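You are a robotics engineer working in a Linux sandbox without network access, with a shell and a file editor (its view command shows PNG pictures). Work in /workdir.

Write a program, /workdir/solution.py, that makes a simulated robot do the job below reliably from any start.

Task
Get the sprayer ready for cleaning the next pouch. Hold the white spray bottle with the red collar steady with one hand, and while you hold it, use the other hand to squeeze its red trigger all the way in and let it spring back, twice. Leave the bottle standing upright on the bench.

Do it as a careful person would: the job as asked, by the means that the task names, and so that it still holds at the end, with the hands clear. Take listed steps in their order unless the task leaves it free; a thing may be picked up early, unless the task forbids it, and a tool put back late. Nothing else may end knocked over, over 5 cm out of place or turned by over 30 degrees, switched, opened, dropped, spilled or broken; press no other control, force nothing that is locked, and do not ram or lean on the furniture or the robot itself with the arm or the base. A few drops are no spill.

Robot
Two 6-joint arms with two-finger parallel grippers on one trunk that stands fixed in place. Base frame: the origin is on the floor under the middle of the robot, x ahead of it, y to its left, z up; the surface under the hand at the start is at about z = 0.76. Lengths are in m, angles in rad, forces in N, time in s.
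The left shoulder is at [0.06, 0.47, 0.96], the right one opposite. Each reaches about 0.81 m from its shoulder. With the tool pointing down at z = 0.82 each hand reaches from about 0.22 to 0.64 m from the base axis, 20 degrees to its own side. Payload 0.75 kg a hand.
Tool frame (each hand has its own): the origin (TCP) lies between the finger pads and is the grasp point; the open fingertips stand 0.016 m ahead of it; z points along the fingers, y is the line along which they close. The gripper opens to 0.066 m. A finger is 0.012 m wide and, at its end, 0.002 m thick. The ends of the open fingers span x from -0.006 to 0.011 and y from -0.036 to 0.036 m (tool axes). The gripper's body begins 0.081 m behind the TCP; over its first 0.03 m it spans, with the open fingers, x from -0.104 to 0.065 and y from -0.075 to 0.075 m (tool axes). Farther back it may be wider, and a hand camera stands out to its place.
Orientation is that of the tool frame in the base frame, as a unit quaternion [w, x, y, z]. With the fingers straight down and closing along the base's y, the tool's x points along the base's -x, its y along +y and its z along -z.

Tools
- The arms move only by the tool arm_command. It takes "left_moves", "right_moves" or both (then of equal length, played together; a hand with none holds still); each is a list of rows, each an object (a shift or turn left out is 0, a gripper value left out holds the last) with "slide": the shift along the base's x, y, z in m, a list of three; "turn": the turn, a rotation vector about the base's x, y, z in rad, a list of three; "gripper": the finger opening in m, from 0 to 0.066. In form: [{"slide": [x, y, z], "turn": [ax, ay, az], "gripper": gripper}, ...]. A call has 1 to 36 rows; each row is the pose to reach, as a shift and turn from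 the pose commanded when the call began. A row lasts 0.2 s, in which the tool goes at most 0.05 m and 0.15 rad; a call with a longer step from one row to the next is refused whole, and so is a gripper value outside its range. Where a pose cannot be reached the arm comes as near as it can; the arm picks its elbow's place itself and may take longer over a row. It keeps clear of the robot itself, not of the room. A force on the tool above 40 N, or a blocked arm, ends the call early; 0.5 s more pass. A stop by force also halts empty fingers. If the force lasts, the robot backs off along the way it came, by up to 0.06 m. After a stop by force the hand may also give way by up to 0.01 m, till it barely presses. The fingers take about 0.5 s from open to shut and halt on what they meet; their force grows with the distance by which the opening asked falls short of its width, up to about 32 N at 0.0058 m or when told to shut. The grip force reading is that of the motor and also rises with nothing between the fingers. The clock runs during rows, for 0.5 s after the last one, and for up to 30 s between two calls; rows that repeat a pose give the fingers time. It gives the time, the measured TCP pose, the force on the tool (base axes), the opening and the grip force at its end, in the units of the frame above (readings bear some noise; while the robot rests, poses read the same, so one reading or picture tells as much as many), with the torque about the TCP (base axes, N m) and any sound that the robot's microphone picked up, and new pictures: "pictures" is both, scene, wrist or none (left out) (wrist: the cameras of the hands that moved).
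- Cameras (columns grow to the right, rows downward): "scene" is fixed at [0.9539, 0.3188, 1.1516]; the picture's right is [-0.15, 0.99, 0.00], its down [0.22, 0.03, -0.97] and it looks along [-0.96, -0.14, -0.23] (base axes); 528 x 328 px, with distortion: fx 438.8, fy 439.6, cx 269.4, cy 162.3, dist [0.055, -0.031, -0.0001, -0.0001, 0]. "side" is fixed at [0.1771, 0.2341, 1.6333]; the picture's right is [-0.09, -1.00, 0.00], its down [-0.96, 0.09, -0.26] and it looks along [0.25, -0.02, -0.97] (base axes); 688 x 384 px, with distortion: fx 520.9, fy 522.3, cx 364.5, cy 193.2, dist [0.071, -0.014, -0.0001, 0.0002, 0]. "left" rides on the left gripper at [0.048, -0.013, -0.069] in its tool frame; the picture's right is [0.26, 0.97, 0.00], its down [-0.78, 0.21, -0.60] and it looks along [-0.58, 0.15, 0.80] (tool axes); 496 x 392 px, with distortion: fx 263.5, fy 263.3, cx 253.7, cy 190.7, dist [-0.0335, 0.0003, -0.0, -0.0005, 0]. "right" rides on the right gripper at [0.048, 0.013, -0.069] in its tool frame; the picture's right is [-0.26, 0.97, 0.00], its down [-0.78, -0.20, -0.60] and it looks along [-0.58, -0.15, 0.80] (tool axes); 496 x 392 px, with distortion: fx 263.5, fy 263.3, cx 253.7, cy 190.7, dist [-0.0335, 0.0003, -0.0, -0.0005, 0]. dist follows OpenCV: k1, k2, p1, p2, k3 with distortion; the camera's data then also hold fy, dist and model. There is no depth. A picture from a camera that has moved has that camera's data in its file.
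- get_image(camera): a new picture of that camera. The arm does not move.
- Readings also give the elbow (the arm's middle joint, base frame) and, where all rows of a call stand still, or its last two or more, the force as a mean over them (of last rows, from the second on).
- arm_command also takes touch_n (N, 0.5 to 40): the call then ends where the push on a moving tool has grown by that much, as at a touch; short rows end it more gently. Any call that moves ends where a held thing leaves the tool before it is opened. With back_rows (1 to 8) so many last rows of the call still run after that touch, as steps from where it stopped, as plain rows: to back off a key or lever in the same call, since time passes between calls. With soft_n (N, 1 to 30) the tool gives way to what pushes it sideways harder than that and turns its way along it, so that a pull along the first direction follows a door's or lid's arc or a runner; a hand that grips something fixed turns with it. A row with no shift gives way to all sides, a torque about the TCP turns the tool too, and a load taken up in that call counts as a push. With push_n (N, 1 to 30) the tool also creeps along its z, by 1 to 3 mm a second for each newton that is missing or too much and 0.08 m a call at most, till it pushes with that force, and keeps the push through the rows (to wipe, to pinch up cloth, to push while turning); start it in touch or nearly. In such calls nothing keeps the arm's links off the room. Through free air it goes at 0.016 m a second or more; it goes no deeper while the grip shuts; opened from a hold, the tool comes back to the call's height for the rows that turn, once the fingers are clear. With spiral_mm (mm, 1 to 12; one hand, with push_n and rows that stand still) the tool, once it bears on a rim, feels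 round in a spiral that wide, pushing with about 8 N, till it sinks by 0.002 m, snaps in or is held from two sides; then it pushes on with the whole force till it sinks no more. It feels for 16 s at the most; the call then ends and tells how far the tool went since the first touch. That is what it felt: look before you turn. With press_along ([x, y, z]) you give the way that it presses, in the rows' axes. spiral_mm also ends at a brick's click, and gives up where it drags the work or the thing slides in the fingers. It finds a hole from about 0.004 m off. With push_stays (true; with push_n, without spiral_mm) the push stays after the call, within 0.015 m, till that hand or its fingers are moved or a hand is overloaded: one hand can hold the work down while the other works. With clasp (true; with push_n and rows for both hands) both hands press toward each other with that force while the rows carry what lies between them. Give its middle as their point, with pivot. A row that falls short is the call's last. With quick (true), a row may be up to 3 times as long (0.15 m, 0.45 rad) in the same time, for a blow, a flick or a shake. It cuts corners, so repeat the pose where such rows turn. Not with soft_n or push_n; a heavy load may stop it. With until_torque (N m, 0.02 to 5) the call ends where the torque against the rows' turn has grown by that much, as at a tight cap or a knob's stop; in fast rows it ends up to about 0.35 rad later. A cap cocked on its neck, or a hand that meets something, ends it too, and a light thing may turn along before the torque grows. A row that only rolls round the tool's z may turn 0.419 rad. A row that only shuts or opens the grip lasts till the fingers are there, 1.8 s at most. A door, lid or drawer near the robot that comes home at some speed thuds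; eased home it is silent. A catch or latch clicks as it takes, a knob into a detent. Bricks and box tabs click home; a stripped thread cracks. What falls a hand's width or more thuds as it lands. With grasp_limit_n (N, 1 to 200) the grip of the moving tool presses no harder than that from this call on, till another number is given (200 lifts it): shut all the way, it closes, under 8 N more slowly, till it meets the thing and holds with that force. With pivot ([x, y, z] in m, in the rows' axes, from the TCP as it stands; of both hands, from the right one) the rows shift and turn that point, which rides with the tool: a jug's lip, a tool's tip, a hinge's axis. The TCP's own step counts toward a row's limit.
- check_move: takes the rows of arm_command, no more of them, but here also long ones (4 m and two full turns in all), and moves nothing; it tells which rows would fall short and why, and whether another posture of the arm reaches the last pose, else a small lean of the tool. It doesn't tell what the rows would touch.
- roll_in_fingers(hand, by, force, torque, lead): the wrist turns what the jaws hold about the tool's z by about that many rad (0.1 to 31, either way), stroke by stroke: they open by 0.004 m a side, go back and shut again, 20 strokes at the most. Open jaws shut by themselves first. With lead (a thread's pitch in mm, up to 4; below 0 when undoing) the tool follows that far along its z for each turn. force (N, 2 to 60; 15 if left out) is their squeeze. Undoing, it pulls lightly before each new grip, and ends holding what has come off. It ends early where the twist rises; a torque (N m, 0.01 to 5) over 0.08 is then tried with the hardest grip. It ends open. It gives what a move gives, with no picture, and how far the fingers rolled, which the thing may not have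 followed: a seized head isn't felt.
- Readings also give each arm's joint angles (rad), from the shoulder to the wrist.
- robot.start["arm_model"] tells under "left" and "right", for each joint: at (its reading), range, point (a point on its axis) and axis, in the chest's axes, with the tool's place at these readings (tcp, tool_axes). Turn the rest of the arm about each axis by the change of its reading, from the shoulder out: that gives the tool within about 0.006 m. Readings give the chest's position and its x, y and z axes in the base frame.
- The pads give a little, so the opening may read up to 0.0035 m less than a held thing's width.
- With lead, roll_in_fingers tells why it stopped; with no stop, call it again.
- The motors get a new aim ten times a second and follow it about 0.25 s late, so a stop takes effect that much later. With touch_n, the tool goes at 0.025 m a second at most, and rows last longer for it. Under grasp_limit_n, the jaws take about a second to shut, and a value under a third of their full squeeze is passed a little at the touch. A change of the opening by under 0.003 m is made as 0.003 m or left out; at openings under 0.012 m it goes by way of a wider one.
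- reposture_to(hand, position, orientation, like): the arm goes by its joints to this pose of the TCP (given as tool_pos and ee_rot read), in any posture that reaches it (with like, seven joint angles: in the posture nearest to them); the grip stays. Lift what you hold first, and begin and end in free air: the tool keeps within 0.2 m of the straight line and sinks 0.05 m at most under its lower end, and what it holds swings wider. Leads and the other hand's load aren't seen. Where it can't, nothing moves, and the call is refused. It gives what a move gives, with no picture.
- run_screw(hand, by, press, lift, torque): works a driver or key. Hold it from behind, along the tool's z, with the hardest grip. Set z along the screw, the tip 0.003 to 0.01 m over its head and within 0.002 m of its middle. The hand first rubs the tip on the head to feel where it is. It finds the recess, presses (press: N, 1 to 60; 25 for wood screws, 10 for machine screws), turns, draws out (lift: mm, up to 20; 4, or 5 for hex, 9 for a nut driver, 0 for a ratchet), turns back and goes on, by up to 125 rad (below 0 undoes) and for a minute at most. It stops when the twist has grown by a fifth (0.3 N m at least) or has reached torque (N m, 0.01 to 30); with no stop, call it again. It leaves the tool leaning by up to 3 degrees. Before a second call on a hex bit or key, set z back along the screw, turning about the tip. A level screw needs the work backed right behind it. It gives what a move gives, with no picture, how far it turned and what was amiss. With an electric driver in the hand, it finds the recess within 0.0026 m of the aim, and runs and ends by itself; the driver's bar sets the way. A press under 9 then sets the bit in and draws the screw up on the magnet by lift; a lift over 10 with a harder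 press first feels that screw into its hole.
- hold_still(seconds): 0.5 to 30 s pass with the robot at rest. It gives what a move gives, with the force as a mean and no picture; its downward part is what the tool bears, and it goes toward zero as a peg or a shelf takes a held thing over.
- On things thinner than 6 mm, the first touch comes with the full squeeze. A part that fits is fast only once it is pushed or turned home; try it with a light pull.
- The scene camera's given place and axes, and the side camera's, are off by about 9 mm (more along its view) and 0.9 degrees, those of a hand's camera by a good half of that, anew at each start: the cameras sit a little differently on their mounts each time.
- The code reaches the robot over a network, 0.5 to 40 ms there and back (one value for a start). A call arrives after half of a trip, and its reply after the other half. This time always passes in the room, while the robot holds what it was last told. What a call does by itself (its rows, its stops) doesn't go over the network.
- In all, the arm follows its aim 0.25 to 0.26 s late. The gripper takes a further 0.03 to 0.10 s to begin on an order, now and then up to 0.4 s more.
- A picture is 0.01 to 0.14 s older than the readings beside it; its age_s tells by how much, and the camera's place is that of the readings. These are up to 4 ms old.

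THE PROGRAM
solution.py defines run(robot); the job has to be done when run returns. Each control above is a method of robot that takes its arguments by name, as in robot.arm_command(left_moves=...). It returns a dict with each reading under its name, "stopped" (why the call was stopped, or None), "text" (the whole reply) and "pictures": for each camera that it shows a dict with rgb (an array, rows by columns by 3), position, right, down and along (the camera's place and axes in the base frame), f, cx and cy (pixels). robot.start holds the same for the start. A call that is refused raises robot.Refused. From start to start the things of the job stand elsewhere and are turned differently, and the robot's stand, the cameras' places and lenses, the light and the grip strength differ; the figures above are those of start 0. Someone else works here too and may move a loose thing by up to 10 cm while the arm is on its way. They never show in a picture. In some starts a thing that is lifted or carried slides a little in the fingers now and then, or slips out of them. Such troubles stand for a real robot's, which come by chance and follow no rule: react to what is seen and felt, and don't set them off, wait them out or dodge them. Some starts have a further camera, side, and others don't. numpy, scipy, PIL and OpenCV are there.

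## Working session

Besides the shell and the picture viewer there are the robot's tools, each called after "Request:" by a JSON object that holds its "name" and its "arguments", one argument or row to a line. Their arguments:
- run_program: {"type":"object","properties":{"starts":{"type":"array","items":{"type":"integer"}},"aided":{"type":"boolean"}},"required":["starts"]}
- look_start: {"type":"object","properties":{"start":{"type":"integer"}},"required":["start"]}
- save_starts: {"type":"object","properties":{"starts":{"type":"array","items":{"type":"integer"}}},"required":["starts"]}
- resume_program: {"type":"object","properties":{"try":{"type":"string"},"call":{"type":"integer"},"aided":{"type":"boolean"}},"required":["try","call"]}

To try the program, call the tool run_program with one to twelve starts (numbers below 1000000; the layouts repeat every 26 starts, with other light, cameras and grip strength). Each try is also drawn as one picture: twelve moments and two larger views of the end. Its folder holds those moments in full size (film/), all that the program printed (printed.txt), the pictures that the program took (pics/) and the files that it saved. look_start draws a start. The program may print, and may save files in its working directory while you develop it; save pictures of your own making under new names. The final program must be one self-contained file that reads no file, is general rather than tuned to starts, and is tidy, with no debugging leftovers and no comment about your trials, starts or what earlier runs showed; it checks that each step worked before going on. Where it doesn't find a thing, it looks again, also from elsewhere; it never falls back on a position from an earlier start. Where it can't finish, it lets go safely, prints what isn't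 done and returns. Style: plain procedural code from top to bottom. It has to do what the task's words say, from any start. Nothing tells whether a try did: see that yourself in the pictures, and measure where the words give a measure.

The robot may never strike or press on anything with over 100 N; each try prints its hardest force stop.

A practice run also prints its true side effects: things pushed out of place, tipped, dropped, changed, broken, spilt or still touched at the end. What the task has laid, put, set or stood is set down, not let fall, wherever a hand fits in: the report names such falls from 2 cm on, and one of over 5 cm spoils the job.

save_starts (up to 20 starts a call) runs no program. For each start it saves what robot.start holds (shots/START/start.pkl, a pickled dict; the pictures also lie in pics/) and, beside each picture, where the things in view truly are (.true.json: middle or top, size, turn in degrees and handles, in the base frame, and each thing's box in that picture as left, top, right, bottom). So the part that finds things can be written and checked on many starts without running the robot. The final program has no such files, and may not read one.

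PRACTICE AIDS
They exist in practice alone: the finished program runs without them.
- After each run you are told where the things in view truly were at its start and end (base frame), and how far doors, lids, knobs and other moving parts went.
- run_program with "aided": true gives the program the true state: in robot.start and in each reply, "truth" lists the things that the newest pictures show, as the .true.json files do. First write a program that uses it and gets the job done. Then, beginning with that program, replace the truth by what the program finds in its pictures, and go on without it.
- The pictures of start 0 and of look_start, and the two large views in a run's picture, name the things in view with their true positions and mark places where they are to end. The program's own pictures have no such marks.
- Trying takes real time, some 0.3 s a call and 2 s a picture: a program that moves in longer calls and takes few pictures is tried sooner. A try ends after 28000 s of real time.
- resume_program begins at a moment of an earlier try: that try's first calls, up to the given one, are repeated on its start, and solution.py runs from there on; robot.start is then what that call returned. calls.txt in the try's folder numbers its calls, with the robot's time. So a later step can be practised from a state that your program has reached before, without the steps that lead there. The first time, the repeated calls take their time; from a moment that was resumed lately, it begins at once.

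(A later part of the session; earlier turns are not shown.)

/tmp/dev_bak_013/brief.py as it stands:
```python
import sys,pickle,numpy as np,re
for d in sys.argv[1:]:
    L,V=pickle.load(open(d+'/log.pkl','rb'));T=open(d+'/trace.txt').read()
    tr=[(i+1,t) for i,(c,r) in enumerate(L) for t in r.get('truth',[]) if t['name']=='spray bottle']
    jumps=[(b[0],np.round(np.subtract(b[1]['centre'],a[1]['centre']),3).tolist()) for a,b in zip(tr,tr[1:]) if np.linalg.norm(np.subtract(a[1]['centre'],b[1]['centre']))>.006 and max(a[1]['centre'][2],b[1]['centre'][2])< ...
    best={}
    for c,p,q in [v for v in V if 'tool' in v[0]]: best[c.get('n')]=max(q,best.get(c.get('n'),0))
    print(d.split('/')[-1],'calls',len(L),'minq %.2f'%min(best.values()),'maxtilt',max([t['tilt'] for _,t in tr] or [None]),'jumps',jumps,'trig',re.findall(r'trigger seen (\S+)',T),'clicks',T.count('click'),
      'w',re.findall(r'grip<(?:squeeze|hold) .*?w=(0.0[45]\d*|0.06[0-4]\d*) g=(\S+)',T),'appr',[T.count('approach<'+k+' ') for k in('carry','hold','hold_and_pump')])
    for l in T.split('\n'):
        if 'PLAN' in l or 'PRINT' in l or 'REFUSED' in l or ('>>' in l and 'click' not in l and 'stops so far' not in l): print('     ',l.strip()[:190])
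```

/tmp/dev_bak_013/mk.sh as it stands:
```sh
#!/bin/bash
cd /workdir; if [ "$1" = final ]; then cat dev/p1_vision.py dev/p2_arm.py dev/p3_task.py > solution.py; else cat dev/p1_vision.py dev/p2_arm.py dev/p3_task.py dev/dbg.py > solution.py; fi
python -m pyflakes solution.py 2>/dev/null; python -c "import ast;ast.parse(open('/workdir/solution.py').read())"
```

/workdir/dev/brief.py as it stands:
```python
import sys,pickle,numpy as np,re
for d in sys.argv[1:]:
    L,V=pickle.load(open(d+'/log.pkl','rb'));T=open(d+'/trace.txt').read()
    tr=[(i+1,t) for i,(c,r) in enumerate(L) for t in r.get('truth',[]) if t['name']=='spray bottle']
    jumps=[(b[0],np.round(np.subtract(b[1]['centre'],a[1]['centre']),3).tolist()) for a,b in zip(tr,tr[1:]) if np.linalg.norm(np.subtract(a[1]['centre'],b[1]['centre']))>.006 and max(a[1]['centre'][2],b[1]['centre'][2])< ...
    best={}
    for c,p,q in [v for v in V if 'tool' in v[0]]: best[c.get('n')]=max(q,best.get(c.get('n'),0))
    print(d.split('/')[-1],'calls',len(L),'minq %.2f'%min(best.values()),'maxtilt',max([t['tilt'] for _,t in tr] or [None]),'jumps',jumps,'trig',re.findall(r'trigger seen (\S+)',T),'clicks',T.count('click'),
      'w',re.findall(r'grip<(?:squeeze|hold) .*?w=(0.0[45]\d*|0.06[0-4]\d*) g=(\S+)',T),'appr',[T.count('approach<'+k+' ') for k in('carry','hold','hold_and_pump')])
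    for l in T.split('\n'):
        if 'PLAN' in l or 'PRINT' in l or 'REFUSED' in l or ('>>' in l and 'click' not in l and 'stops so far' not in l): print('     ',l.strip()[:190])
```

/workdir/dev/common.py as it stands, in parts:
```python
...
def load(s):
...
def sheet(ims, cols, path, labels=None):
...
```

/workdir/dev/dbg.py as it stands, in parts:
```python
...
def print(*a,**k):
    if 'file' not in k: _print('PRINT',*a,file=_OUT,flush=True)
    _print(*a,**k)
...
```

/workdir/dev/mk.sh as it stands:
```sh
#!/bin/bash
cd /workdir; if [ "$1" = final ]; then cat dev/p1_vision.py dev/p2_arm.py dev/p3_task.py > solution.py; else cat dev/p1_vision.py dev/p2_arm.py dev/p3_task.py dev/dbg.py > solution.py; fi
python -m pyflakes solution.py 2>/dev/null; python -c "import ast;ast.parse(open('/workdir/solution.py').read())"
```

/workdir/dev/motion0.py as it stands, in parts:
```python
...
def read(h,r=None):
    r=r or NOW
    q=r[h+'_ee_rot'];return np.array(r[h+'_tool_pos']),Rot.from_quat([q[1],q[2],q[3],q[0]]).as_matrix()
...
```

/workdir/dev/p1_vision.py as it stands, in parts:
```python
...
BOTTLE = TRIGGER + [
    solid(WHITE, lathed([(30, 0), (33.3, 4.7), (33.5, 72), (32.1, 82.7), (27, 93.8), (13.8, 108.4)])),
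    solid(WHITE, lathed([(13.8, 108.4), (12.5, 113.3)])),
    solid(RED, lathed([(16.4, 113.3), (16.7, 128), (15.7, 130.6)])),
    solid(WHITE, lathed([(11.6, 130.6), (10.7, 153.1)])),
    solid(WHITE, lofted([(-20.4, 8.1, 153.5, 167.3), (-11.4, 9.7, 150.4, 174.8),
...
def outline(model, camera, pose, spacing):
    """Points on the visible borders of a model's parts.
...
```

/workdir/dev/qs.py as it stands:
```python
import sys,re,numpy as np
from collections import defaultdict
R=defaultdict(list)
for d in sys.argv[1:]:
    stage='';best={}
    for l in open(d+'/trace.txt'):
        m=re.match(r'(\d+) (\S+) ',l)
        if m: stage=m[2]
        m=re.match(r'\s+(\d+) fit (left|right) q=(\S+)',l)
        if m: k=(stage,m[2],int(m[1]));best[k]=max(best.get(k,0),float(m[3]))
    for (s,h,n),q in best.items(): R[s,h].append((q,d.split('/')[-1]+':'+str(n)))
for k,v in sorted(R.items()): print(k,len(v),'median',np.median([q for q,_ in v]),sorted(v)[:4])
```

```bash
cd /workdir; dev/mk.sh; cat >> solution.py <<'E'
_spot=spot
def spot(job,cameras): return _spot(job,[c for c in cameras if c!='side'])
E
```

```text
(no output)
```

Request:
{"name": "run_program", "arguments": {
  "starts": [52,54,56,58,60,61,65,68,69,74,76,79],
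  "aided": true
}}

```text
start 52: the program ran to its end; ended at 137 s after 120 calls; force stops 0; side effects: none; picture: runs/015_start52/film.png
truly, at the start (base frame, m): spray bottle middle [0.418, 0.201, 0.823], turned -141.0 degrees; spray trigger middle [0.389, 0.178, 0.895], turned to -0.0 degrees (shut 0.0, open 20.0); spray head middle [0.406, 0.192, 0.912], turned -141.0 degrees; teal plastic cup middle [0.508, 0.362, 0.831], turned -90.0 degrees; tape roll on its spool middle [0.524, 0.419, 0.842], turned 94.0 degrees; wooden toggle middle [0.421, 0.357, 0.762], turned -152.0 degrees; tape dispenser middle [0.53, 0.392, 0.805], turned -90.0 degrees; tailor's chalk middle [0.457, 0.5, 0.763], turned -10.0 degrees; deep teal pouch middle [0.648, 0.332, 0.87]; small toothbrush for seams middle [0.489, 0.51, 0.764], turned -16.0 degrees; kitchen scale tare button middle [0.734, -0.325, 0.779], slid to -0.0 (shut 0.0, open 0.002)
truly, at the end (base frame, m): spray bottle middle [0.423, 0.204, 0.823], turned -141.0 degrees; spray trigger middle [0.394, 0.181, 0.895], turned to -0.0 degrees (shut 0.0, open 20.0); spray head middle [0.412, 0.195, 0.912], turned -141.0 degrees; wooden toggle middle [0.421, 0.357, 0.762], turned -152.0 degrees; teal plastic cup middle [0.508, 0.362, 0.831], turned -90.0 degrees; tape roll on its spool middle [0.524, 0.419, 0.842], turned 94.0 degrees; snippet of thread middle [0.439, 0.47, 0.76]; snippet of thread middle [0.426, 0.511, 0.76]; tape dispenser middle [0.53, 0.392, 0.805], turned -90.0 degrees; tailor's chalk middle [0.457, 0.5, 0.763], turned -10.0 degrees
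truly, parts that move: spray trigger turns from 0 (shut) to 20 (open) degrees: -0 at the start, -0 to 20 on the way, -0 at the end; kitchen scale tare button slides from 0 (shut) to 2 (open) mm: -0 at the start, -0 to -0 on the way, -0 at the end

start 54: the program ran to its end; ended at 129 s after 107 calls; force stops 0; side effects: none; picture: runs/015_start54/film.png
truly, at the start (base frame, m): spray bottle middle [0.346, 0.247, 0.823], turned -54.0 degrees; spray trigger middle [0.368, 0.217, 0.895], turned to -0.0 degrees (shut 0.0, open 20.0); spray head middle [0.355, 0.235, 0.912], turned -54.0 degrees; teal plastic cup middle [0.458, 0.412, 0.831], turned -90.0 degrees; tape roll on its spool middle [0.474, 0.469, 0.842], turned 94.0 degrees; wooden toggle middle [0.371, 0.407, 0.762], turned -152.0 degrees; tape dispenser middle [0.48, 0.442, 0.805], turned -90.0 degrees; tailor's chalk middle [0.407, 0.55, 0.763], turned -10.0 degrees; deep teal pouch middle [0.598, 0.382, 0.87]; small toothbrush for seams middle [0.439, 0.56, 0.764], turned -16.0 degrees; slim red pouch middle [0.607, 0.257, 0.818]
truly, at the end (base frame, m): spray bottle middle [0.348, 0.243, 0.823], turned -53.0 degrees; spray trigger middle [0.37, 0.213, 0.895], turned to -0.0 degrees (shut 0.0, open 20.0); spray head middle [0.357, 0.231, 0.912], turned -53.0 degrees; wooden toggle middle [0.371, 0.407, 0.762], turned -152.0 degrees; teal plastic cup middle [0.458, 0.412, 0.831], turned -90.0 degrees; tape roll on its spool middle [0.474, 0.469, 0.842], turned 94.0 degrees; tape dispenser middle [0.48, 0.442, 0.805], turned -90.0 degrees; tailor's chalk middle [0.407, 0.55, 0.763], turned -10.0 degrees; deep teal pouch middle [0.598, 0.382, 0.87]
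truly, parts that move: spray trigger turns from 0 (shut) to 20 (open) degrees: -0 at the start, -0 to 20 on the way, -0 at the end

start 56: the program ran to its end; ended at 59 s after 49 calls; force stops 0; side effects: none; picture: runs/015_start56/film.png
truly, at the start (base frame, m): spray bottle middle [0.391, 0.006, 0.823], turned 31.0 degrees; spray trigger middle [0.423, 0.025, 0.895], turned to -0.0 degrees (shut 0.0, open 20.0); spray head middle [0.404, 0.014, 0.912], turned 31.0 degrees; slim red pouch middle [0.607, 0.308, 0.818]; teal plastic cup middle [0.458, 0.462, 0.831], turned -90.0 degrees; wooden toggle middle [0.371, 0.457, 0.762], turned -152.0 degrees; slim red pouch middle [0.607, 0.308, 0.779]; deep teal pouch middle [0.598, 0.432, 0.87]; tape roll on its spool middle [0.474, 0.519, 0.842], turned 94.0 degrees; tape dispenser middle [0.48, 0.492, 0.805], turned -90.0 degrees
truly, at the end (base frame, m): spray bottle middle [0.392, 0.008, 0.823], turned 31.0 degrees; spray trigger middle [0.423, 0.027, 0.895], turned to -0.0 degrees (shut 0.0, open 20.0); wooden toggle middle [0.371, 0.457, 0.762], turned -152.0 degrees; spray head middle [0.404, 0.016, 0.912], turned 31.0 degrees; teal plastic cup middle [0.458, 0.462, 0.831], turned -90.0 degrees; tape roll on its spool middle [0.474, 0.519, 0.842], turned 94.0 degrees; tape dispenser middle [0.48, 0.492, 0.805], turned -90.0 degrees
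truly, parts that move: spray trigger turns from 0 (shut) to 20 (open) degrees: -0 at the start, -0 to 20 on the way, -0 at the end; kitchen scale tare button slides from 0 (shut) to 2 (open) mm: -0 at the start, -0 to -0 on the way, -0 at the end

start 58: the program ran to its end; ended at 172 s after 140 calls; force stops 0; side effects: none; picture: runs/015_start58/film.png
truly, at the start (base frame, m): spray bottle middle [0.43, 0.198, 0.823], turned -154.0 degrees; spray trigger middle [0.397, 0.182, 0.895], turned to -0.0 degrees (shut 0.0, open 20.0); spray head middle [0.417, 0.191, 0.912], turned -154.0 degrees; teal plastic cup middle [0.458, 0.362, 0.831], turned -90.0 degrees; tape roll on its spool middle [0.474, 0.419, 0.842], turned 94.0 degrees; wooden toggle middle [0.371, 0.357, 0.762], turned -152.0 degrees; tape dispenser middle [0.48, 0.392, 0.805], turned -90.0 degrees; deep teal pouch middle [0.598, 0.332, 0.87]; tailor's chalk middle [0.407, 0.5, 0.763], turned -10.0 degrees; small toothbrush for seams middle [0.439, 0.51, 0.764], turned -16.0 degrees; kitchen scale tare button middle [0.684, -0.325, 0.779], slid to -0.0 (shut 0.0, open 0.002); navy wiping rag middle [0.505, 0.513, 0.763], its own corners [[0.434, 0.532, 0.763], [0.439, 0.476, 0.761], [0.551, 0.45, 0.761], [0.557, 0.567, 0.761]], 100% lying open; gas lighter middle [0.44, 0.585, 0.766], turned -111.0 degrees; slim red pouch middle [0.607, 0.208, 0.818]
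truly, at the end (base frame, m): spray bottle middle [0.433, 0.2, 0.823], turned -155.0 degrees; spray trigger middle [0.399, 0.184, 0.895], turned to -0.0 degrees (shut 0.0, open 20.0); spray head middle [0.419, 0.193, 0.912], turned -155.0 degrees; wooden toggle middle [0.371, 0.357, 0.762], turned -152.0 degrees; teal plastic cup middle [0.458, 0.362, 0.831], turned -90.0 degrees; tape roll on its spool middle [0.474, 0.419, 0.842], turned 94.0 degrees; tape dispenser middle [0.48, 0.392, 0.805], turned -90.0 degrees; tailor's chalk middle [0.407, 0.5, 0.763], turned -10.0 degrees; small toothbrush for seams middle [0.439, 0.51, 0.764], turned -16.0 degrees; deep teal pouch middle [0.598, 0.332, 0.87]
truly, parts that move: spray trigger turns from 0 (shut) to 20 (open) degrees: -0 at the start, -0 to 20 on the way, -0 at the end; kitchen scale tare button slides from 0 (shut) to 2 (open) mm: -0 at the start, -0 to -0 on the way, -0 at the end
TROUBLE 20 hold_and_pump the bottle has slipped

start 60: the program ran to its end; ended at 138 s after 113 calls; force stops 0; side effects: none; picture: runs/015_start60/film.png
truly, at the start (base frame, m): spray bottle middle [0.345, 0.056, 0.823], turned 81.0 degrees; spray trigger middle [0.351, 0.093, 0.895], turned to -0.0 degrees (shut 0.0, open 20.0); spray head middle [0.347, 0.071, 0.912], turned 81.0 degrees; teal plastic cup middle [0.408, 0.362, 0.831], turned -90.0 degrees; tape roll on its spool middle [0.424, 0.419, 0.842], turned 94.0 degrees; deep teal pouch middle [0.548, 0.332, 0.87]; wooden toggle middle [0.321, 0.357, 0.762], turned -152.0 degrees; slim red pouch middle [0.557, 0.208, 0.818]; tape dispenser middle [0.43, 0.392, 0.805], turned -90.0 degrees; slim red pouch middle [0.557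, 0.207, 0.779]; yellow-lined red pouch middle [0.723, -0.038, 0.772]
truly, at the end (base frame, m): spray bottle middle [0.342, 0.058, 0.823], turned 81.0 degrees; spray trigger middle [0.348, 0.095, 0.895], turned to -0.0 degrees (shut 0.0, open 20.0); spray head middle [0.345, 0.073, 0.912], turned 81.0 degrees; teal plastic cup middle [0.408, 0.362, 0.831], turned -90.0 degrees; wooden toggle middle [0.321, 0.357, 0.762], turned -152.0 degrees; tape roll on its spool middle [0.424, 0.419, 0.842], turned 94.0 degrees; tape dispenser middle [0.43, 0.392, 0.805], turned -90.0 degrees; tailor's chalk middle [0.357, 0.5, 0.763], turned -10.0 degrees; deep teal pouch middle [0.548, 0.332, 0.87]; small toothbrush for seams middle [0.389, 0.51, 0.764], turned -16.0 degrees; slim red pouch middle [0.557, 0.208, 0.818]; navy wiping rag middle [0.455, 0.513, 0.763], its own corners [[0.384, 0.532, 0.763], [0.389, 0.476, 0.761], [0.501, 0.45, 0.761], [0.507, 0.567, 0.761]], 100% lying open; gas lighter middle [0.39, 0.585, 0.766], turned -111.0 degrees
truly, parts that move: spray trigger turns from 0 (shut) to 20 (open) degrees: -0 at the start, -0 to 20 on the way, -0 at the end

start 61: the program ran to its end; ended at 126 s after 105 calls; force stops 0; side effects: none; picture: runs/015_start61/film.png
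truly, at the start (base frame, m): spray bottle middle [0.357, 0.0, 0.823], turned 72.0 degrees; spray trigger middle [0.368, 0.035, 0.895], turned to -0.0 degrees (shut 0.0, open 20.0); spray head middle [0.362, 0.014, 0.912], turned 72.0 degrees; wooden toggle middle [0.421, 0.357, 0.762], turned -152.0 degrees; teal plastic cup middle [0.508, 0.362, 0.831], turned -90.0 degrees
truly, at the end (base frame, m): spray bottle middle [0.349, -0.004, 0.823], turned 73.0 degrees; spray trigger middle [0.36, 0.031, 0.895], turned to -0.0 degrees (shut 0.0, open 20.0); spray head middle [0.354, 0.01, 0.912], turned 73.0 degrees; wooden toggle middle [0.421, 0.357, 0.762], turned -152.0 degrees; teal plastic cup middle [0.508, 0.362, 0.831], turned -90.0 degrees; tape roll on its spool middle [0.524, 0.419, 0.842], turned 94.0 degrees; tape dispenser middle [0.53, 0.392, 0.805], turned -90.0 degrees; tailor's chalk middle [0.457, 0.5, 0.763], turned -10.0 degrees
truly, parts that move: spray trigger turns from 0 (shut) to 20 (open) degrees: -0 at the start, -0 to 20 on the way, -0 at the end

start 65: the program ran to its end; ended at 135 s after 116 calls; force stops 0; side effects: none; picture: runs/015_start65/film.png
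truly, at the start (base frame, m): spray bottle middle [0.384, 0.222, 0.823], turned 170.0 degrees; spray trigger middle [0.347, 0.229, 0.895], turned to -0.0 degrees (shut 0.0, open 20.0); spray head middle [0.369, 0.225, 0.912], turned 170.0 degrees; tape roll on its spool middle [0.524, 0.419, 0.842], turned 94.0 degrees; teal plastic cup middle [0.508, 0.362, 0.831], turned -90.0 degrees; tailor's chalk middle [0.457, 0.5, 0.763], turned -10.0 degrees; wooden toggle middle [0.421, 0.357, 0.762], turned -152.0 degrees; small toothbrush for seams middle [0.489, 0.51, 0.764], turned -16.0 degrees; tape dispenser middle [0.53, 0.392, 0.805], turned -90.0 degrees; gas lighter middle [0.49, 0.585, 0.766], turned -111.0 degrees; lighter key middle [0.497, 0.621, 0.766], slid to -0.0 (shut 0.0, open 0.005); navy wiping rag middle [0.555, 0.513, 0.763], its own corners [[0.484, 0.532, 0.763], [0.489, 0.476, 0.761], [0.601, 0.45, 0.761], [0.607, 0.567, 0.761]], 100% lying open; deep teal pouch middle [0.648, 0.332, 0.87]; kitchen scale tare button middle [0.734, -0.325, 0.779], slid to -0.0 (shut 0.0, open 0.002)
truly, at the end (base frame, m): spray bottle middle [0.389, 0.227, 0.823], turned 171.0 degrees; spray trigger middle [0.353, 0.232, 0.895], turned to -0.0 degrees (shut 0.0, open 20.0); spray head middle [0.375, 0.229, 0.912], turned 171.0 degrees; wooden toggle middle [0.421, 0.357, 0.762], turned -152.0 degrees; teal plastic cup middle [0.508, 0.362, 0.831], turned -90.0 degrees; tape roll on its spool middle [0.524, 0.419, 0.842], turned 94.0 degrees; tape dispenser middle [0.53, 0.392, 0.805], turned -90.0 degrees; tailor's chalk middle [0.457, 0.5, 0.763], turned -10.0 degrees
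truly, parts that move: spray trigger turns from 0 (shut) to 20 (open) degrees: -0 at the start, -0 to 20 on the way, -0 at the end; lighter key slides from 0 (shut) to 5 (open) mm: -0 at the start, -0 to -0 on the way, -0 at the end; kitchen scale tare button slides from 0 (shut) to 2 (open) mm: -0 at the start, -0 to -0 on the way, -0 at the end

start 68: the program ran to its end; ended at 128 s after 109 calls; force stops 0; side effects: none; picture: runs/015_start68/film.png
truly, at the start (base frame, m): spray bottle middle [0.304, 0.132, 0.823], turned -54.0 degrees; spray trigger middle [0.326, 0.102, 0.895], turned to -0.0 degrees (shut 0.0, open 20.0); spray head middle [0.313, 0.12, 0.912], turned -54.0 degrees; tape roll on its spool middle [0.474, 0.419, 0.842], turned 94.0 degrees; teal plastic cup middle [0.458, 0.362, 0.831], turned -90.0 degrees; wooden toggle middle [0.371, 0.357, 0.762], turned -152.0 degrees; tape dispenser middle [0.48, 0.392, 0.805], turned -90.0 degrees; tailor's chalk middle [0.407, 0.5, 0.763], turned -10.0 degrees; small toothbrush for seams middle [0.439, 0.51, 0.764], turned -16.0 degrees; deep teal pouch middle [0.598, 0.332, 0.87]; gas lighter middle [0.44, 0.585, 0.766], turned -111.0 degrees; navy wiping rag middle [0.505, 0.513, 0.763], its own corners [[0.434, 0.532, 0.763], [0.439, 0.476, 0.761], [0.551, 0.45, 0.761], [0.557, 0.567, 0.761]], 100% lying open; lighter key middle [0.447, 0.621, 0.766], slid to -0.0 (shut 0.0, open 0.005); slim red pouch middle [0.607, 0.208, 0.818]; shallow teal pouch middle [0.677, 0.359, 0.82]; slim red pouch middle [0.607, 0.208, 0.779]
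truly, at the end (base frame, m): spray bottle middle [0.318, 0.147, 0.823], turned -53.0 degrees; spray trigger middle [0.34, 0.118, 0.895], turned to -0.0 degrees (shut 0.0, open 20.0); spray head middle [0.327, 0.135, 0.912], turned -53.0 degrees; wooden toggle middle [0.371, 0.357, 0.762], turned -152.0 degrees; teal plastic cup middle [0.458, 0.362, 0.831], turned -90.0 degrees; tape roll on its spool middle [0.474, 0.419, 0.842], turned 94.0 degrees; snippet of thread middle [0.389, 0.47, 0.76]; tape dispenser middle [0.48, 0.392, 0.805], turned -90.0 degrees; tailor's chalk middle [0.407, 0.5, 0.763], turned -10.0 degrees; small toothbrush for seams middle [0.439, 0.51, 0.764], turned -16.0 degrees; deep teal pouch middle [0.598, 0.332, 0.87]
truly, parts that move: spray trigger turns from 0 (shut) to 20 (open) degrees: -0 at the start, -0 to 20 on the way, -0 at the end; lighter key slides from 0 (shut) to 5 (open) mm: -0 at the start, -0 to -0 on the way, -0 at the end

start 69: the program ran to its end; ended at 157 s after 136 calls; force stops 0; side effects: none; picture: runs/015_start69/film.png
truly, at the start (base frame, m): spray bottle middle [0.313, 0.222, 0.823], turned -101.0 degrees; spray trigger middle [0.306, 0.186, 0.895], turned to -0.0 degrees (shut 0.0, open 20.0); spray head middle [0.31, 0.207, 0.912], turned -101.0 degrees; teal plastic cup middle [0.408, 0.362, 0.831], turned -90.0 degrees; tape roll on its spool middle [0.424, 0.419, 0.842], turned 94.0 degrees; wooden toggle middle [0.321, 0.357, 0.762], turned -152.0 degrees; tape dispenser middle [0.43, 0.392, 0.805], turned -90.0 degrees; deep teal pouch middle [0.548, 0.332, 0.87]; tailor's chalk middle [0.357, 0.5, 0.763], turned -10.0 degrees; small toothbrush for seams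 middle [0.389, 0.51, 0.764], turned -16.0 degrees; navy wiping rag middle [0.455, 0.513, 0.763], its own corners [[0.384, 0.532, 0.763], [0.389, 0.476, 0.761], [0.501, 0.45, 0.761], [0.507, 0.567, 0.761]], 100% lying open; slim red pouch middle [0.557, 0.208, 0.818]; kitchen scale tare button middle [0.634, -0.325, 0.779], slid to -0.0 (shut 0.0, open 0.002); gas lighter middle [0.39, 0.585, 0.766], turned -111.0 degrees; slim red pouch middle [0.557, 0.208, 0.779]; shallow teal pouch middle [0.627, 0.359, 0.82]
truly, at the end (base frame, m): spray bottle middle [0.307, 0.213, 0.823], turned -103.0 degrees; spray trigger middle [0.299, 0.177, 0.895], turned to -0.0 degrees (shut 0.0, open 20.0); spray head middle [0.303, 0.199, 0.912], turned -103.0 degrees; teal plastic cup middle [0.408, 0.362, 0.831], turned -90.0 degrees; wooden toggle middle [0.321, 0.357, 0.762], turned -152.0 degrees; tape roll on its spool middle [0.424, 0.419, 0.842], turned 94.0 degrees; tape dispenser middle [0.43, 0.392, 0.805], turned -90.0 degrees; snippet of thread middle [0.339, 0.47, 0.76]; tailor's chalk middle [0.357, 0.5, 0.763], turned -10.0 degrees; deep teal pouch middle [0.548, 0.332, 0.87]; small toothbrush for seams middle [0.389, 0.51, 0.764], turned -16.0 degrees; slim red pouch middle [0.557, 0.208, 0.818]
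truly, parts that move: spray trigger turns from 0 (shut) to 20 (open) degrees: -0 at the start, -0 to 20 on the way, -0 at the end; kitchen scale tare button slides from 0 (shut) to 2 (open) mm: -0 at the start, -0 to -0 on the way, -0 at the end
TROUBLE 23 hold_and_pump the bottle has slipped

start 74: the program ran to its end; ended at 161 s after 141 calls; force stops 0; side effects: none; picture: runs/015_start74/film.png
truly, at the start (base frame, m): spray bottle middle [0.5, 0.049, 0.823], turned -33.0 degrees; spray trigger middle [0.531, 0.029, 0.895], turned to -0.0 degrees (shut 0.0, open 20.0); spray head middle [0.513, 0.041, 0.912], turned -33.0 degrees; teal plastic cup middle [0.408, 0.412, 0.831], turned -90.0 degrees; deep teal pouch middle [0.548, 0.382, 0.87]; slim red pouch middle [0.557, 0.258, 0.818]; tape roll on its spool middle [0.424, 0.469, 0.842], turned 94.0 degrees; wooden toggle middle [0.321, 0.407, 0.762], turned -152.0 degrees; slim red pouch middle [0.557, 0.257, 0.779]; tape dispenser middle [0.43, 0.442, 0.805], turned -90.0 degrees; shallow teal pouch middle [0.627, 0.408, 0.82]; tailor's chalk middle [0.357, 0.55, 0.763], turned -10.0 degrees; kitchen scale tare button middle [0.634, -0.275, 0.779], slid to -0.0 (shut 0.0, open 0.002); small toothbrush for seams middle [0.389, 0.56, 0.764], turned -16.0 degrees; slim red pouch middle [0.64, 0.436, 0.778]; navy wiping rag middle [0.455, 0.563, 0.763], its own corners [[0.384, 0.582, 0.763], [0.389, 0.526, 0.761], [0.501, 0.5, 0.761], [0.507, 0.617, 0.761]], 100% lying open
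truly, at the end (base frame, m): spray bottle middle [0.501, 0.061, 0.823], turned -34.0 degrees; spray trigger middle [0.532, 0.04, 0.895], turned to -0.0 degrees (shut 0.0, open 20.0); teal plastic cup middle [0.408, 0.412, 0.831], turned -90.0 degrees; tape roll on its spool middle [0.424, 0.469, 0.842], turned 94.0 degrees; tape dispenser middle [0.43, 0.442, 0.805], turned -90.0 degrees; deep teal pouch middle [0.548, 0.382, 0.87]; spray head middle [0.514, 0.053, 0.912], turned -34.0 degrees; slim red pouch middle [0.557, 0.258, 0.818]; slim red pouch middle [0.557, 0.257, 0.779]
truly, parts that move: spray trigger turns from 0 (shut) to 20 (open) degrees: -0 at the start, -0 to 20 on the way, -0 at the end; kitchen scale tare button slides from 0 (shut) to 2 (open) mm: -0 at the start, -0 to -0 on the way, -0 at the end
TROUBLE 103 put_back the bottle has slipped

start 76: the program ran to its end; ended at 142 s after 121 calls; force stops 0; side effects: none; picture: runs/015_start76/film.png
truly, at the start (base frame, m): spray bottle middle [0.297, 0.087, 0.823], turned -179.0 degrees; spray trigger middle [0.26, 0.087, 0.895], turned to -0.0 degrees (shut 0.0, open 20.0); spray head middle [0.282, 0.087, 0.912], turned -179.0 degrees; teal plastic cup middle [0.458, 0.362, 0.831], turned -90.0 degrees; tape roll on its spool middle [0.474, 0.419, 0.842], turned 94.0 degrees; tape dispenser middle [0.48, 0.392, 0.805], turned -90.0 degrees; deep teal pouch middle [0.598, 0.332, 0.87]; wooden toggle middle [0.371, 0.357, 0.762], turned -152.0 degrees; snippet of thread middle [0.389, 0.47, 0.76]; tailor's chalk middle [0.407, 0.5, 0.763], turned -10.0 degrees; small toothbrush for seams middle [0.439, 0.51, 0.764], turned -16.0 degrees; slim red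 pouch middle [0.607, 0.207, 0.818]; navy wiping rag middle [0.505, 0.513, 0.763], its own corners [[0.434, 0.532, 0.763], [0.439, 0.476, 0.761], [0.551, 0.45, 0.761], [0.557, 0.567, 0.761]], 100% lying open; gas lighter middle [0.44, 0.585, 0.766], turned -111.0 degrees; slim red pouch middle [0.607, 0.207, 0.779]; shallow teal pouch middle [0.677, 0.358, 0.82]
truly, at the end (base frame, m): spray bottle middle [0.3, 0.084, 0.823], turned -180.0 degrees; spray trigger middle [0.263, 0.084, 0.895], turned to -0.0 degrees (shut 0.0, open 20.0); spray head middle [0.285, 0.084, 0.912], turned -180.0 degrees; teal plastic cup middle [0.458, 0.362, 0.831], turned -90.0 degrees; tape roll on its spool middle [0.474, 0.419, 0.842], turned 94.0 degrees; tape dispenser middle [0.48, 0.392, 0.805], turned -90.0 degrees; deep teal pouch middle [0.598, 0.332, 0.87]
truly, parts that move: spray trigger turns from 0 (shut) to 20 (open) degrees: -0 at the start, -0 to 20 on the way, -0 at the end

start 79: the program ran to its end; ended at 155 s after 124 calls; force stops 0; side effects: none; picture: runs/015_start79/film.png
truly, at the start (base frame, m): spray bottle middle [0.4, -0.1, 0.823], turned -145.0 degrees; spray trigger middle [0.369, -0.121, 0.895], turned to -0.0 degrees (shut 0.0, open 20.0); spray head middle [0.387, -0.108, 0.912], turned -145.0 degrees; wooden toggle middle [0.585, -0.01, 0.762], turned 163.0 degrees; teal plastic cup middle [0.651, -0.068, 0.831], turned -135.0 degrees; slim red pouch middle [0.647, -0.283, 0.818]; slim red pouch middle [0.647, -0.283, 0.779]; tape roll on its spool middle [0.702, -0.039, 0.842], turned 49.0 degrees; tape dispenser middle [0.687, -0.062, 0.805], turned -135.0 degrees; deep teal pouch middle [0.729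, -0.188, 0.87]; yellow-lined red pouch middle [0.591, -0.574, 0.772]; tailor's chalk middle [0.712, 0.066, 0.763], turned -55.0 degrees
truly, at the end (base frame, m): spray bottle middle [0.393, -0.092, 0.823], turned -145.0 degrees; spray trigger middle [0.362, -0.114, 0.895], turned to -0.0 degrees (shut 0.0, open 20.0); spray head middle [0.38, -0.101, 0.912], turned -145.0 degrees
truly, parts that move: spray trigger turns from 0 (shut) to 20 (open) degrees: -0 at the start, -0 to 20 on the way, -0 at the end
```

```bash
cd /workdir; python dev/brief.py runs/015_start*
```

```text
015_start52 calls 120 minq 0.59 maxtilt 1 jumps [] trig ['20', '0', '20', '0'] clicks 2 w [('0.0627', '32.7'), ('0.0483', '33.4'), ('0.0482', '32.5')] appr [6, 7, 4]
      PLAN left ([0.0, 0.0, -1.0], [-0.02, -0.04, 0.0], 163)
      PLAN left ([0.0, 0.0, -1.0], [0.021, 0.042, 0.0], -161)
015_start54 calls 107 minq 0.60 maxtilt 2 jumps [] trig ['20', '0', '20', '0'] clicks 2 w [('0.0626', '32.8'), ('0.048', '32.8'), ('0.048', '32.6')] appr [6, 5, 4]
      PLAN left ([0.0, 0.0, -1.0], [0.0, -0.04, 0.0], 77)
      PLAN left ([0.0, 0.0, -1.0], [-0.004, 0.039, 0.0], -77)
015_start56 calls 49 minq 0.65 maxtilt 0 jumps [] trig ['20', '0', '20', '0'] clicks 2 w [('0.0627', '27.7'), ('0.0484', '27.9'), ('0.0484', '27.7')] appr [0, 5, 4]
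015_start58 calls 140 minq 0.62 maxtilt 1 jumps [] trig ['20', '0', '20', '0'] clicks 2 w [('0.0626', '24.9'), ('0.0482', '25.2'), ('0.0482', '24.5')] appr [9, 5, 4]
      PLAN left ([0.0, 0.0, -1.0], [-0.04, -0.02, 0.0], 177)
      PRINT TROUBLE 20 hold_and_pump the bottle has slipped
      PLAN left ([0.0, 0.0, -1.0], [-0.04, -0.02, 0.0], 177)
      PLAN left ([0.0, 0.0, -1.0], [0.041, 0.02, -0.0], -178)
015_start60 calls 113 minq 0.61 maxtilt 1 jumps [] trig ['20', '0', '20', '0'] clicks 2 w [('0.0628', '32.8'), ('0.0485', '33.3'), ('0.0485', '33.1')] appr [6, 5, 4]
      PLAN left ([0.0, 0.0, -1.0], [0.0, 0.0, 0.0], -53)
      PLAN left ([0.0, 0.0, -1.0], [-0.005, -0.001, -0.0], 56)
015_start61 calls 105 minq 0.63 maxtilt 1 jumps [] trig ['20', '0', '20', '0'] clicks 2 w [('0.0626', '33.0'), ('0.0487', '33.5'), ('0.0484', '32.9')] appr [6, 5, 5]
      PLAN left ([-0.5, 0.0, -0.87], [0.0, 0.02, 0.0], -21)
      PLAN left ([-0.5, 0.0, -0.87], [-0.01, -0.021, 0.0], 21)
015_start65 calls 116 minq 0.61 maxtilt 2 jumps [] trig ['20', '0', '20', '0'] clicks 2 w [('0.0628', '31.2'), ('0.0484', '30.8'), ('0.048', '31.1')] appr [6, 5, 4]
      PLAN left ([-0.0, 0.0, -1.0], [0.0, -0.02, 0.0], -146)
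      PLAN left ([-0.0, 0.0, -1.0], [0.001, 0.026, 0.0], 147)
015_start68 calls 109 minq 0.57 maxtilt 1 jumps [] trig ['20', '0', '20', '0'] clicks 2 w [('0.0628', '24.2'), ('0.0488', '23.9'), ('0.0488', '24.3')] appr [7, 5, 4]
      PLAN left ([0.0, 0.0, -1.0], [0.02, -0.02, 0.0], 81)
      PLAN left ([0.0, 0.0, -1.0], [-0.005, 0.032, -0.0], -78)
015_start69 calls 136 minq 0.64 maxtilt 2 jumps [] trig ['20', '0', '20', '0'] clicks 2 w [('0.0627', '32.9'), ('0.0483', '32.7'), ('0.0483', '32.7')] appr [9, 5, 5]
      PLAN left ([0.0, 0.0, -1.0], [0.02, -0.04, 0.0], 124)
      PRINT TROUBLE 23 hold_and_pump the bottle has slipped
      PLAN left ([0.0, 0.0, -1.0], [0.02, -0.02, 0.0], 41)
      PLAN left ([0.0, 0.0, -1.0], [-0.039, 0.036, 0.0], -125)
015_start74 calls 141 minq 0.64 maxtilt 1 jumps [] trig ['20', '0', '20', '0'] clicks 2 w [('0.0623', '23.2'), ('0.0486', '24.3'), ('0.0486', '24.1')] appr [11, 5, 4]
      PLAN left ([0.34, 0.0, -0.94], [-0.06, 0.06, 0.0], 63)
      PLAN left ([0.5, 0.0, -0.87], [0.071, -0.048, 0.0], -64)
      PRINT TROUBLE 103 put_back the bottle has slipped
      PLAN left ([0.34, 0.0, -0.94], [0.012, -0.005, 0.0], -17)
015_start76 calls 121 minq 0.61 maxtilt 2 jumps [] trig ['20', '0', '20', '0'] clicks 2 w [('0.0625', '31.6'), ('0.048', '32.0'), ('0.048', '32.3')] appr [6, 5, 6]
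      PLAN left ([-0.0, 0.0, -1.0], [0.0, -0.02, 0.0], -165)
      PLAN left ([-0.0, 0.0, -1.0], [-0.001, 0.013, 0.0], 166)
015_start79 calls 124 minq 0.49 maxtilt 1 jumps [] trig ['18', '0', '18', '0'] clicks 2 w [('0.0626', '32.8'), ('0.0483', '32.6'), ('0.0479', '32.8')] appr [6, 5, 4]
      PLAN right ([-0.0, 0.0, -1.0], [0.0, 0.0, 0.0], 180)
      PLAN right ([-0.0, 0.0, -1.0], [-0.007, 0.005, 0.0], -178)
```

```bash
cd /workdir; python - <<'E'
import pickle,glob,numpy as np
from collections import defaultdict
for d in sorted(glob.glob('runs/01[0-5]_start*')):
    L,V=pickle.load(open(d+'/log.pkl','rb'));P=defaultdict(list)
    for c,r in L:
        for t in r.get('truth',[]):
            if 'centre' in t: P[t['name']].append(t['centre'])
    z=max(c[2] for c in P['spray bottle'])
    mv={k:np.ptp(v,axis=0).round(3).tolist() for k,v in P.items() if not k.startswith('spray') and np.ptp(v,axis=0).max()>.003 and not any(w in k for w in('pouch','thread'))}
    print(d[5:],'lift %d'%round((z-.823)*1000),mv or '',end='; ')
E
echo; for s in 58 69 74; do grep -B5 -A5 'has slipped' runs/015_start$s/trace.txt | cut -c1-175; echo; done; python dev/qs.py runs/015_start* | cut -c1-160
```

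```text
010_start0 lift 20 ; 010_start1 lift 22 ; 010_start12 lift 0 ; 010_start2 lift 18 ; 010_start20 lift 18 ; 010_start22 lift 23 ; 011_start10 lift 21 ; 011_start22 lift 19 ; 011_start3 lift 18 ; 011_start5 lift 16 ; 011_start6 lift 22 ; 011_start7 lift 18 ; 011_start8 lift 18 ; 011_start9 lift 14 ; 012_start11 lift 17 ; 012_start13 lift 21 ; 012_start14 lift 15 ; 012_start15 lift 19 ; 012_start16 lift 16 ; 012_start17 lift 14 ; 012_start18 lift 17 ; 012_start19 lift 0 ; 012_start21 lift 24 ; 012_start23 lift 15 ; 012_start24 lift 20 ; 012_start25 lift 16 ; 013_start1 lift 22 ; 013_start15 lift 16 ; 013_start2 lift 14 ; 013_start20 lift 15 ; 013_start23 lift 16 ; 013_start26 lift 17 ; 013_start4 lift 14 ; 013_start43 lift 16 ; 013_start48 lift 18 ; 013_start9 lift 16 ; 014_start1 lift 20 ; 014_start15 lift 16 ; 014_start20 lift 15 ; 014_start23 lift 15 ; 015_start52 lift 18 ; 015_start54 lift 16 ; 015_start56 lift 0 ; 015_start58 lift 21 ; 015_start60 lift 19 ; 015_start61 lift 14 ; 015_start65 lift 19 ; 015_start68 lift 16 ; 015_start69 lift 16 ; 015_start74 lift 19 ; 015_start76 lift 20 ; 015_start79 lift 22 ; 
16 carry<present  t=20.6 left [0.4233, 0.1942, 0.9507] F[-0.7, 1.5, -10.7] w=0.0173 g=25.0  | bottle [0.428, 0.199, 0.823] -154.0 1
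   17 fit left q=0.76 collar [0.4265, 0.1954, 0.8839] yaw -151.3 tilt 1.6 tips [1.2, -0.5, 172.7]
18 set_down<carry  t=22.0 left [0.4242, 0.1932, 0.9503] F[-0.6, 1.3, 12.0] w=0.0169 g=24.9  | bottle [0.429, 0.198, 0.823] -154.0 1
19 set_down<carry  t=23.1 left [0.4256, 0.1923, 0.9502] F[8.4, -5.6, 21.6] w=0.0169 g=25.5  | bottle [0.429, 0.197, 0.823] -154.0 1
20 set_down<carry  t=23.9 left [0.4249, 0.1925, 0.9503] F[1.5, 0.9, 9.8] w=0.0169 g=25.1  | bottle [0.429, 0.197, 0.823] -154.0 1
PRINT TROUBLE 20 hold_and_pump the bottle has slipped
21 grip<withdraw  t=26.2 left [0.4251, 0.1925, 0.9504] F[-5.2, 3.8, -2.4] w=0.0659 g=0.1  | bottle [0.428, 0.199, 0.823] -154.0 0
22 withdraw<attempt  t=28.4 left [0.4217, 0.1953, 0.9869] F[-2.6, 0.9, -9.5] w=0.0659 g=0.0  | bottle [0.428, 0.199, 0.823] -154.0 0
23 withdraw<attempt  t=29.9 left [0.3864, 0.2229, 1.0104] F[14.6, -11.4, 2.5] w=0.0659 g=0.1  | bottle [0.428, 0.199, 0.823] -154.0 0
24 park<withdraw  t=32.1 left [0.19, 0.2905, 1.047] F[6.6, -7.6, 5.9] w=0.0659 g=0.1  | bottle [0.428, 0.199, 0.823] -154.0 0
   25 fit scene q=0.89 collar [0.4421, 0.1846, 0.8719] yaw -150.5 tilt 0.2

   20 fit left q=0.27 collar [0.3286, 0.1983, 0.8909] yaw -14.7 tilt 2.0 tips [4.5, -0.6, 164.7]
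   20 fit left q=0.73 collar [0.3282, 0.1985, 0.8818] yaw -17.8 tilt 2.3 tips [5.3, 0.1, 173.8]
21 set_down<carry  t=24.6 left [0.3374, 0.1919, 0.9495] F[5.9, -6.3, 18.0] w=0.0168 g=32.5  | bottle [0.325, 0.197, 0.823] -19.0 1
22 set_down<carry  t=25.7 left [0.3381, 0.1915, 0.9494] F[4.3, -3.4, 22.5] w=0.0168 g=32.8  | bottle [0.325, 0.196, 0.824] -19.0 2
23 set_down<carry  t=26.5 left [0.3368, 0.1926, 0.9492] F[-4.8, 5.0, 6.9] w=0.0168 g=33.2  | bottle [0.325, 0.197, 0.823] -19.0 1
PRINT TROUBLE 23 hold_and_pump the bottle has slipped
24 grip<withdraw  t=28.4 left [0.3361, 0.1931, 0.9437] F[-0.2, -0.3, 4.5] w=0.066 g=0.0  | bottle [0.323, 0.198, 0.823] -19.0 0
25 withdraw<attempt  t=30.4 left [0.3354, 0.1932, 0.9856] F[1.1, -0.2, -8.9] w=0.066 g=0.1  | bottle [0.323, 0.198, 0.823] -19.0 0
26 withdraw<attempt  t=31.9 left [0.2979, 0.2269, 1.0079] F[10.1, -11.0, 1.6] w=0.066 g=0.0  | bottle [0.323, 0.198, 0.823] -19.0 0
27 park<withdraw  t=33.2 left [0.1912, 0.291, 1.0463] F[6.9, -7.4, 4.3] w=0.066 g=0.0  | bottle [0.323, 0.198, 0.823] -19.0 0
   28 fit scene q=0.85 collar [0.3265, 0.2006, 0.8913] yaw -17.8 tilt 0.6

   100 fit left q=0.14 collar [0.4916, 0.0734, 0.8876] yaw -9.7 tilt 7.4 tips [1.0, -1.8, 162.8]
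   100 fit left q=0.85 collar [0.4852, 0.0738, 0.8802] yaw -14.5 tilt 6.1 tips [6.9, -0.0, 170.8]
101 set_down<carry  t=117.1 left [0.4941, 0.0773, 0.9441] F[8.6, -11.2, 12.9] w=0.0171 g=23.9  | bottle [0.489, 0.067, 0.823] -17.0 0
102 set_down<carry  t=118.2 left [0.4956, 0.0767, 0.9439] F[7.6, -9.6, 15.9] w=0.0171 g=23.8  | bottle [0.49, 0.067, 0.823] -17.0 1
103 set_down<carry  t=119.0 left [0.4956, 0.0769, 0.9439] F[2.4, -2.6, 7.6] w=0.0171 g=23.7  | bottle [0.49, 0.067, 0.823] -17.0 1
PRINT TROUBLE 103 put_back the bottle has slipped
104 grip<withdraw  t=120.9 left [0.4925, 0.0786, 0.9386] F[2.0, -2.4, 5.4] w=0.0657 g=0.0  | bottle [0.489, 0.067, 0.823] -17.0 0
105 withdraw<attempt  t=123.0 left [0.477, 0.0874, 0.9767] F[14.7, -15.0, -0.4] w=0.0657 g=0.0  | bottle [0.489, 0.067, 0.823] -17.0 0
106 withdraw<attempt  t=124.8 left [0.4385, 0.1193, 1.01] F[15.1, -13.9, 1.9] w=0.0657 g=0.0  | bottle [0.489, 0.067, 0.823] -17.0 0
107 park<withdraw  t=126.4 left [0.1919, 0.2901, 1.0466] F[7.2, -7.5, 4.5] w=0.0657 g=0.0  | bottle [0.489, 0.067, 0.823] -17.0 0
   108 fit scene q=0.75 collar [0.4839, 0.0555, 0.8944] yaw -16.8 tilt 0.3

('approach<carry', 'left') 72 median 0.87 [(0.77, '015_start68:15'), (0.79, '015_start68:84'), (0.79, '015_start68:86'), (0.79, '015_start76:13')]
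('approach<carry', 'right') 6 median 0.905 [(0.89, '015_start79:13'), (0.89, '015_start79:97'), (0.9, '015_start79:95'), (0.91, '015_start79:93')]
('approach<hold', 'right') 62 median 0.77 [(0.55, '015_start79:54'), (0.59, '015_start52:54'), (0.62, '015_start54:45'), (0.63, '015_start79:52')]
('approach<hold_and_pump', 'left') 52 median 0.84 [(0.71, '015_start68:62'), (0.76, '015_start54:60'), (0.76, '015_start79:69'), (0.77, '015_start74:65')]
('carry<present', 'left') 55 median 0.86 [(0.73, '015_start69:20'), (0.73, '015_start69:7'), (0.75, '015_start68:22'), (0.76, '015_start58:17')]
('carry<present', 'right') 6 median 0.89 [(0.83, '015_start79:7'), (0.87, '015_start79:20'), (0.88, '015_start79:16'), (0.9, '015_start79:22')]
('carry<put_back', 'left') 52 median 0.86 [(0.78, '015_start68:91'), (0.78, '015_start68:95'), (0.79, '015_start54:80'), (0.79, '015_start58:120')]
('carry<put_back', 'right') 6 median 0.885 [(0.87, '015_start79:102'), (0.88, '015_start79:104'), (0.88, '015_start79:106'), (0.89, '015_start79:108')]
('face_bottle<hold_and_pump', 'left') 12 median 0.89 [(0.7, '015_start76:57'), (0.79, '015_start58:81'), (0.79, '015_start68:54'), (0.87, '015_start52:61')]
('face_bottle<hold_and_pump', 'right') 12 median 0.835 [(0.78, '015_start79:44'), (0.8, '015_start52:40'), (0.81, '015_start74:40'), (0.82, '015_start56:8')]
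('grip<hold', 'right') 12 median 0.675 [(0.49, '015_start79:56'), (0.61, '015_start52:56'), (0.64, '015_start76:52'), (0.65, '015_start54:47')]
('grip<squeeze', 'left') 48 median 0.675 [(0.57, '015_start68:64'), (0.6, '015_start54:62'), (0.6, '015_start68:68'), (0.6, '015_start79:75')]
('look_from_above<present', 'left') 12 median 0.905 [(0.79, '015_start74:5'), (0.83, '015_start54:5'), (0.83, '015_start68:5'), (0.84, '015_start65:5')]
('look_from_above<present', 'right') 1 median 0.84 [(0.84, '015_start79:5')]
('look_from_above<put_back', 'left') 21 median 0.86 [(0.66, '015_start74:110'), (0.78, '015_start74:139'), (0.79, '015_start74:83'), (0.82, '015_start65:82')]
('look_from_above<put_back', 'right') 2 median 0.795 [(0.79, '015_start79:88'), (0.8, '015_start79:121')]
('park<locate', 'left') 3 median 0.84 [(0.8, '015_start79:124'), (0.84, '015_start60:113'), (0.85, '015_start60:4')]
('park<withdraw', 'left') 6 median 0.815 [(0.74, '015_start79:38'), (0.75, '015_start79:86'), (0.8, '015_start79:119'), (0.83, '015_start60:108')]
('park<withdraw', 'right') 1 median 0.71 [(0.71, '015_start79:39')]
```

```bash
cd /workdir; cat > dev/views.py <<'E'
import sys,pickle
sys.path.insert(0,'/workdir/dev')
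from common import sheet
exec(open('/workdir/dev/p1_vision.py').read())
ims=[];lab=[]
for a in sys.argv[1:]:
    d,n=a.split(':');n=int(n);L,V=pickle.load(open(f'/workdir/runs/{d}/log.pkl','rb'))
    c,p,q=max([v for v in V if v[0].get('n')==n],key=lambda v:v[2]);im=np.array(c['rgb']).copy()
    for x,y in outline(BOTTLE,c,p,.002)[1]: cv2.circle(im,(int(round(x)),int(round(y))),1,(0,255,0),-1)
    ims.append(im[::-1,::-1] if 'tool' in c and c['down'][2]>0 else im);lab.append(f"{a} {c['hand']} {q:.2f}")
sheet(ims,min(3,len(ims)),'/tmp/a.png',lab)
E
python dev/views.py 015_start79:54 015_start79:56 015_start79:75 015_start68:64 015_start76:57 015_start74:110
python - <<'E'
import pickle,glob,re,numpy as np
S=[]
for d in sorted(glob.glob('/workdir/runs/01[1-5]_start*')):
    L,V=pickle.load(open(d+'/log.pkl','rb'));best={}
    for c,p,q in V:
        if 'tool' in c and q>best.get(c['n'],(0,0,0))[2]: best[c['n']]=c,p,q
    ref=None
    for n,(c,p,q) in best.items():
        rel=(p[0]-c['tool'][0])@c['tool'][1]
        if c['width']>.03: ref=rel
        else: S.append((np.linalg.norm(rel-ref)*1000,((rel-ref)@c['tool'][1].T)[2]*1000))
S=np.array(S);print(len(S),np.histogram(S[:,0],np.arange(0,22))[0]);print(np.histogram(S[:,1],np.arange(-20,6))[0])
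E
```

```text
420 [140 175  76  12   9   0   0   0   0   0   0   0   1   2   3   2   0   0
   0   0   0]
[  0   0   0   0   0   4   2   2   0   0   0   0   0   0   0   0   0   2
   0  19 212 130  41   8   0]
```

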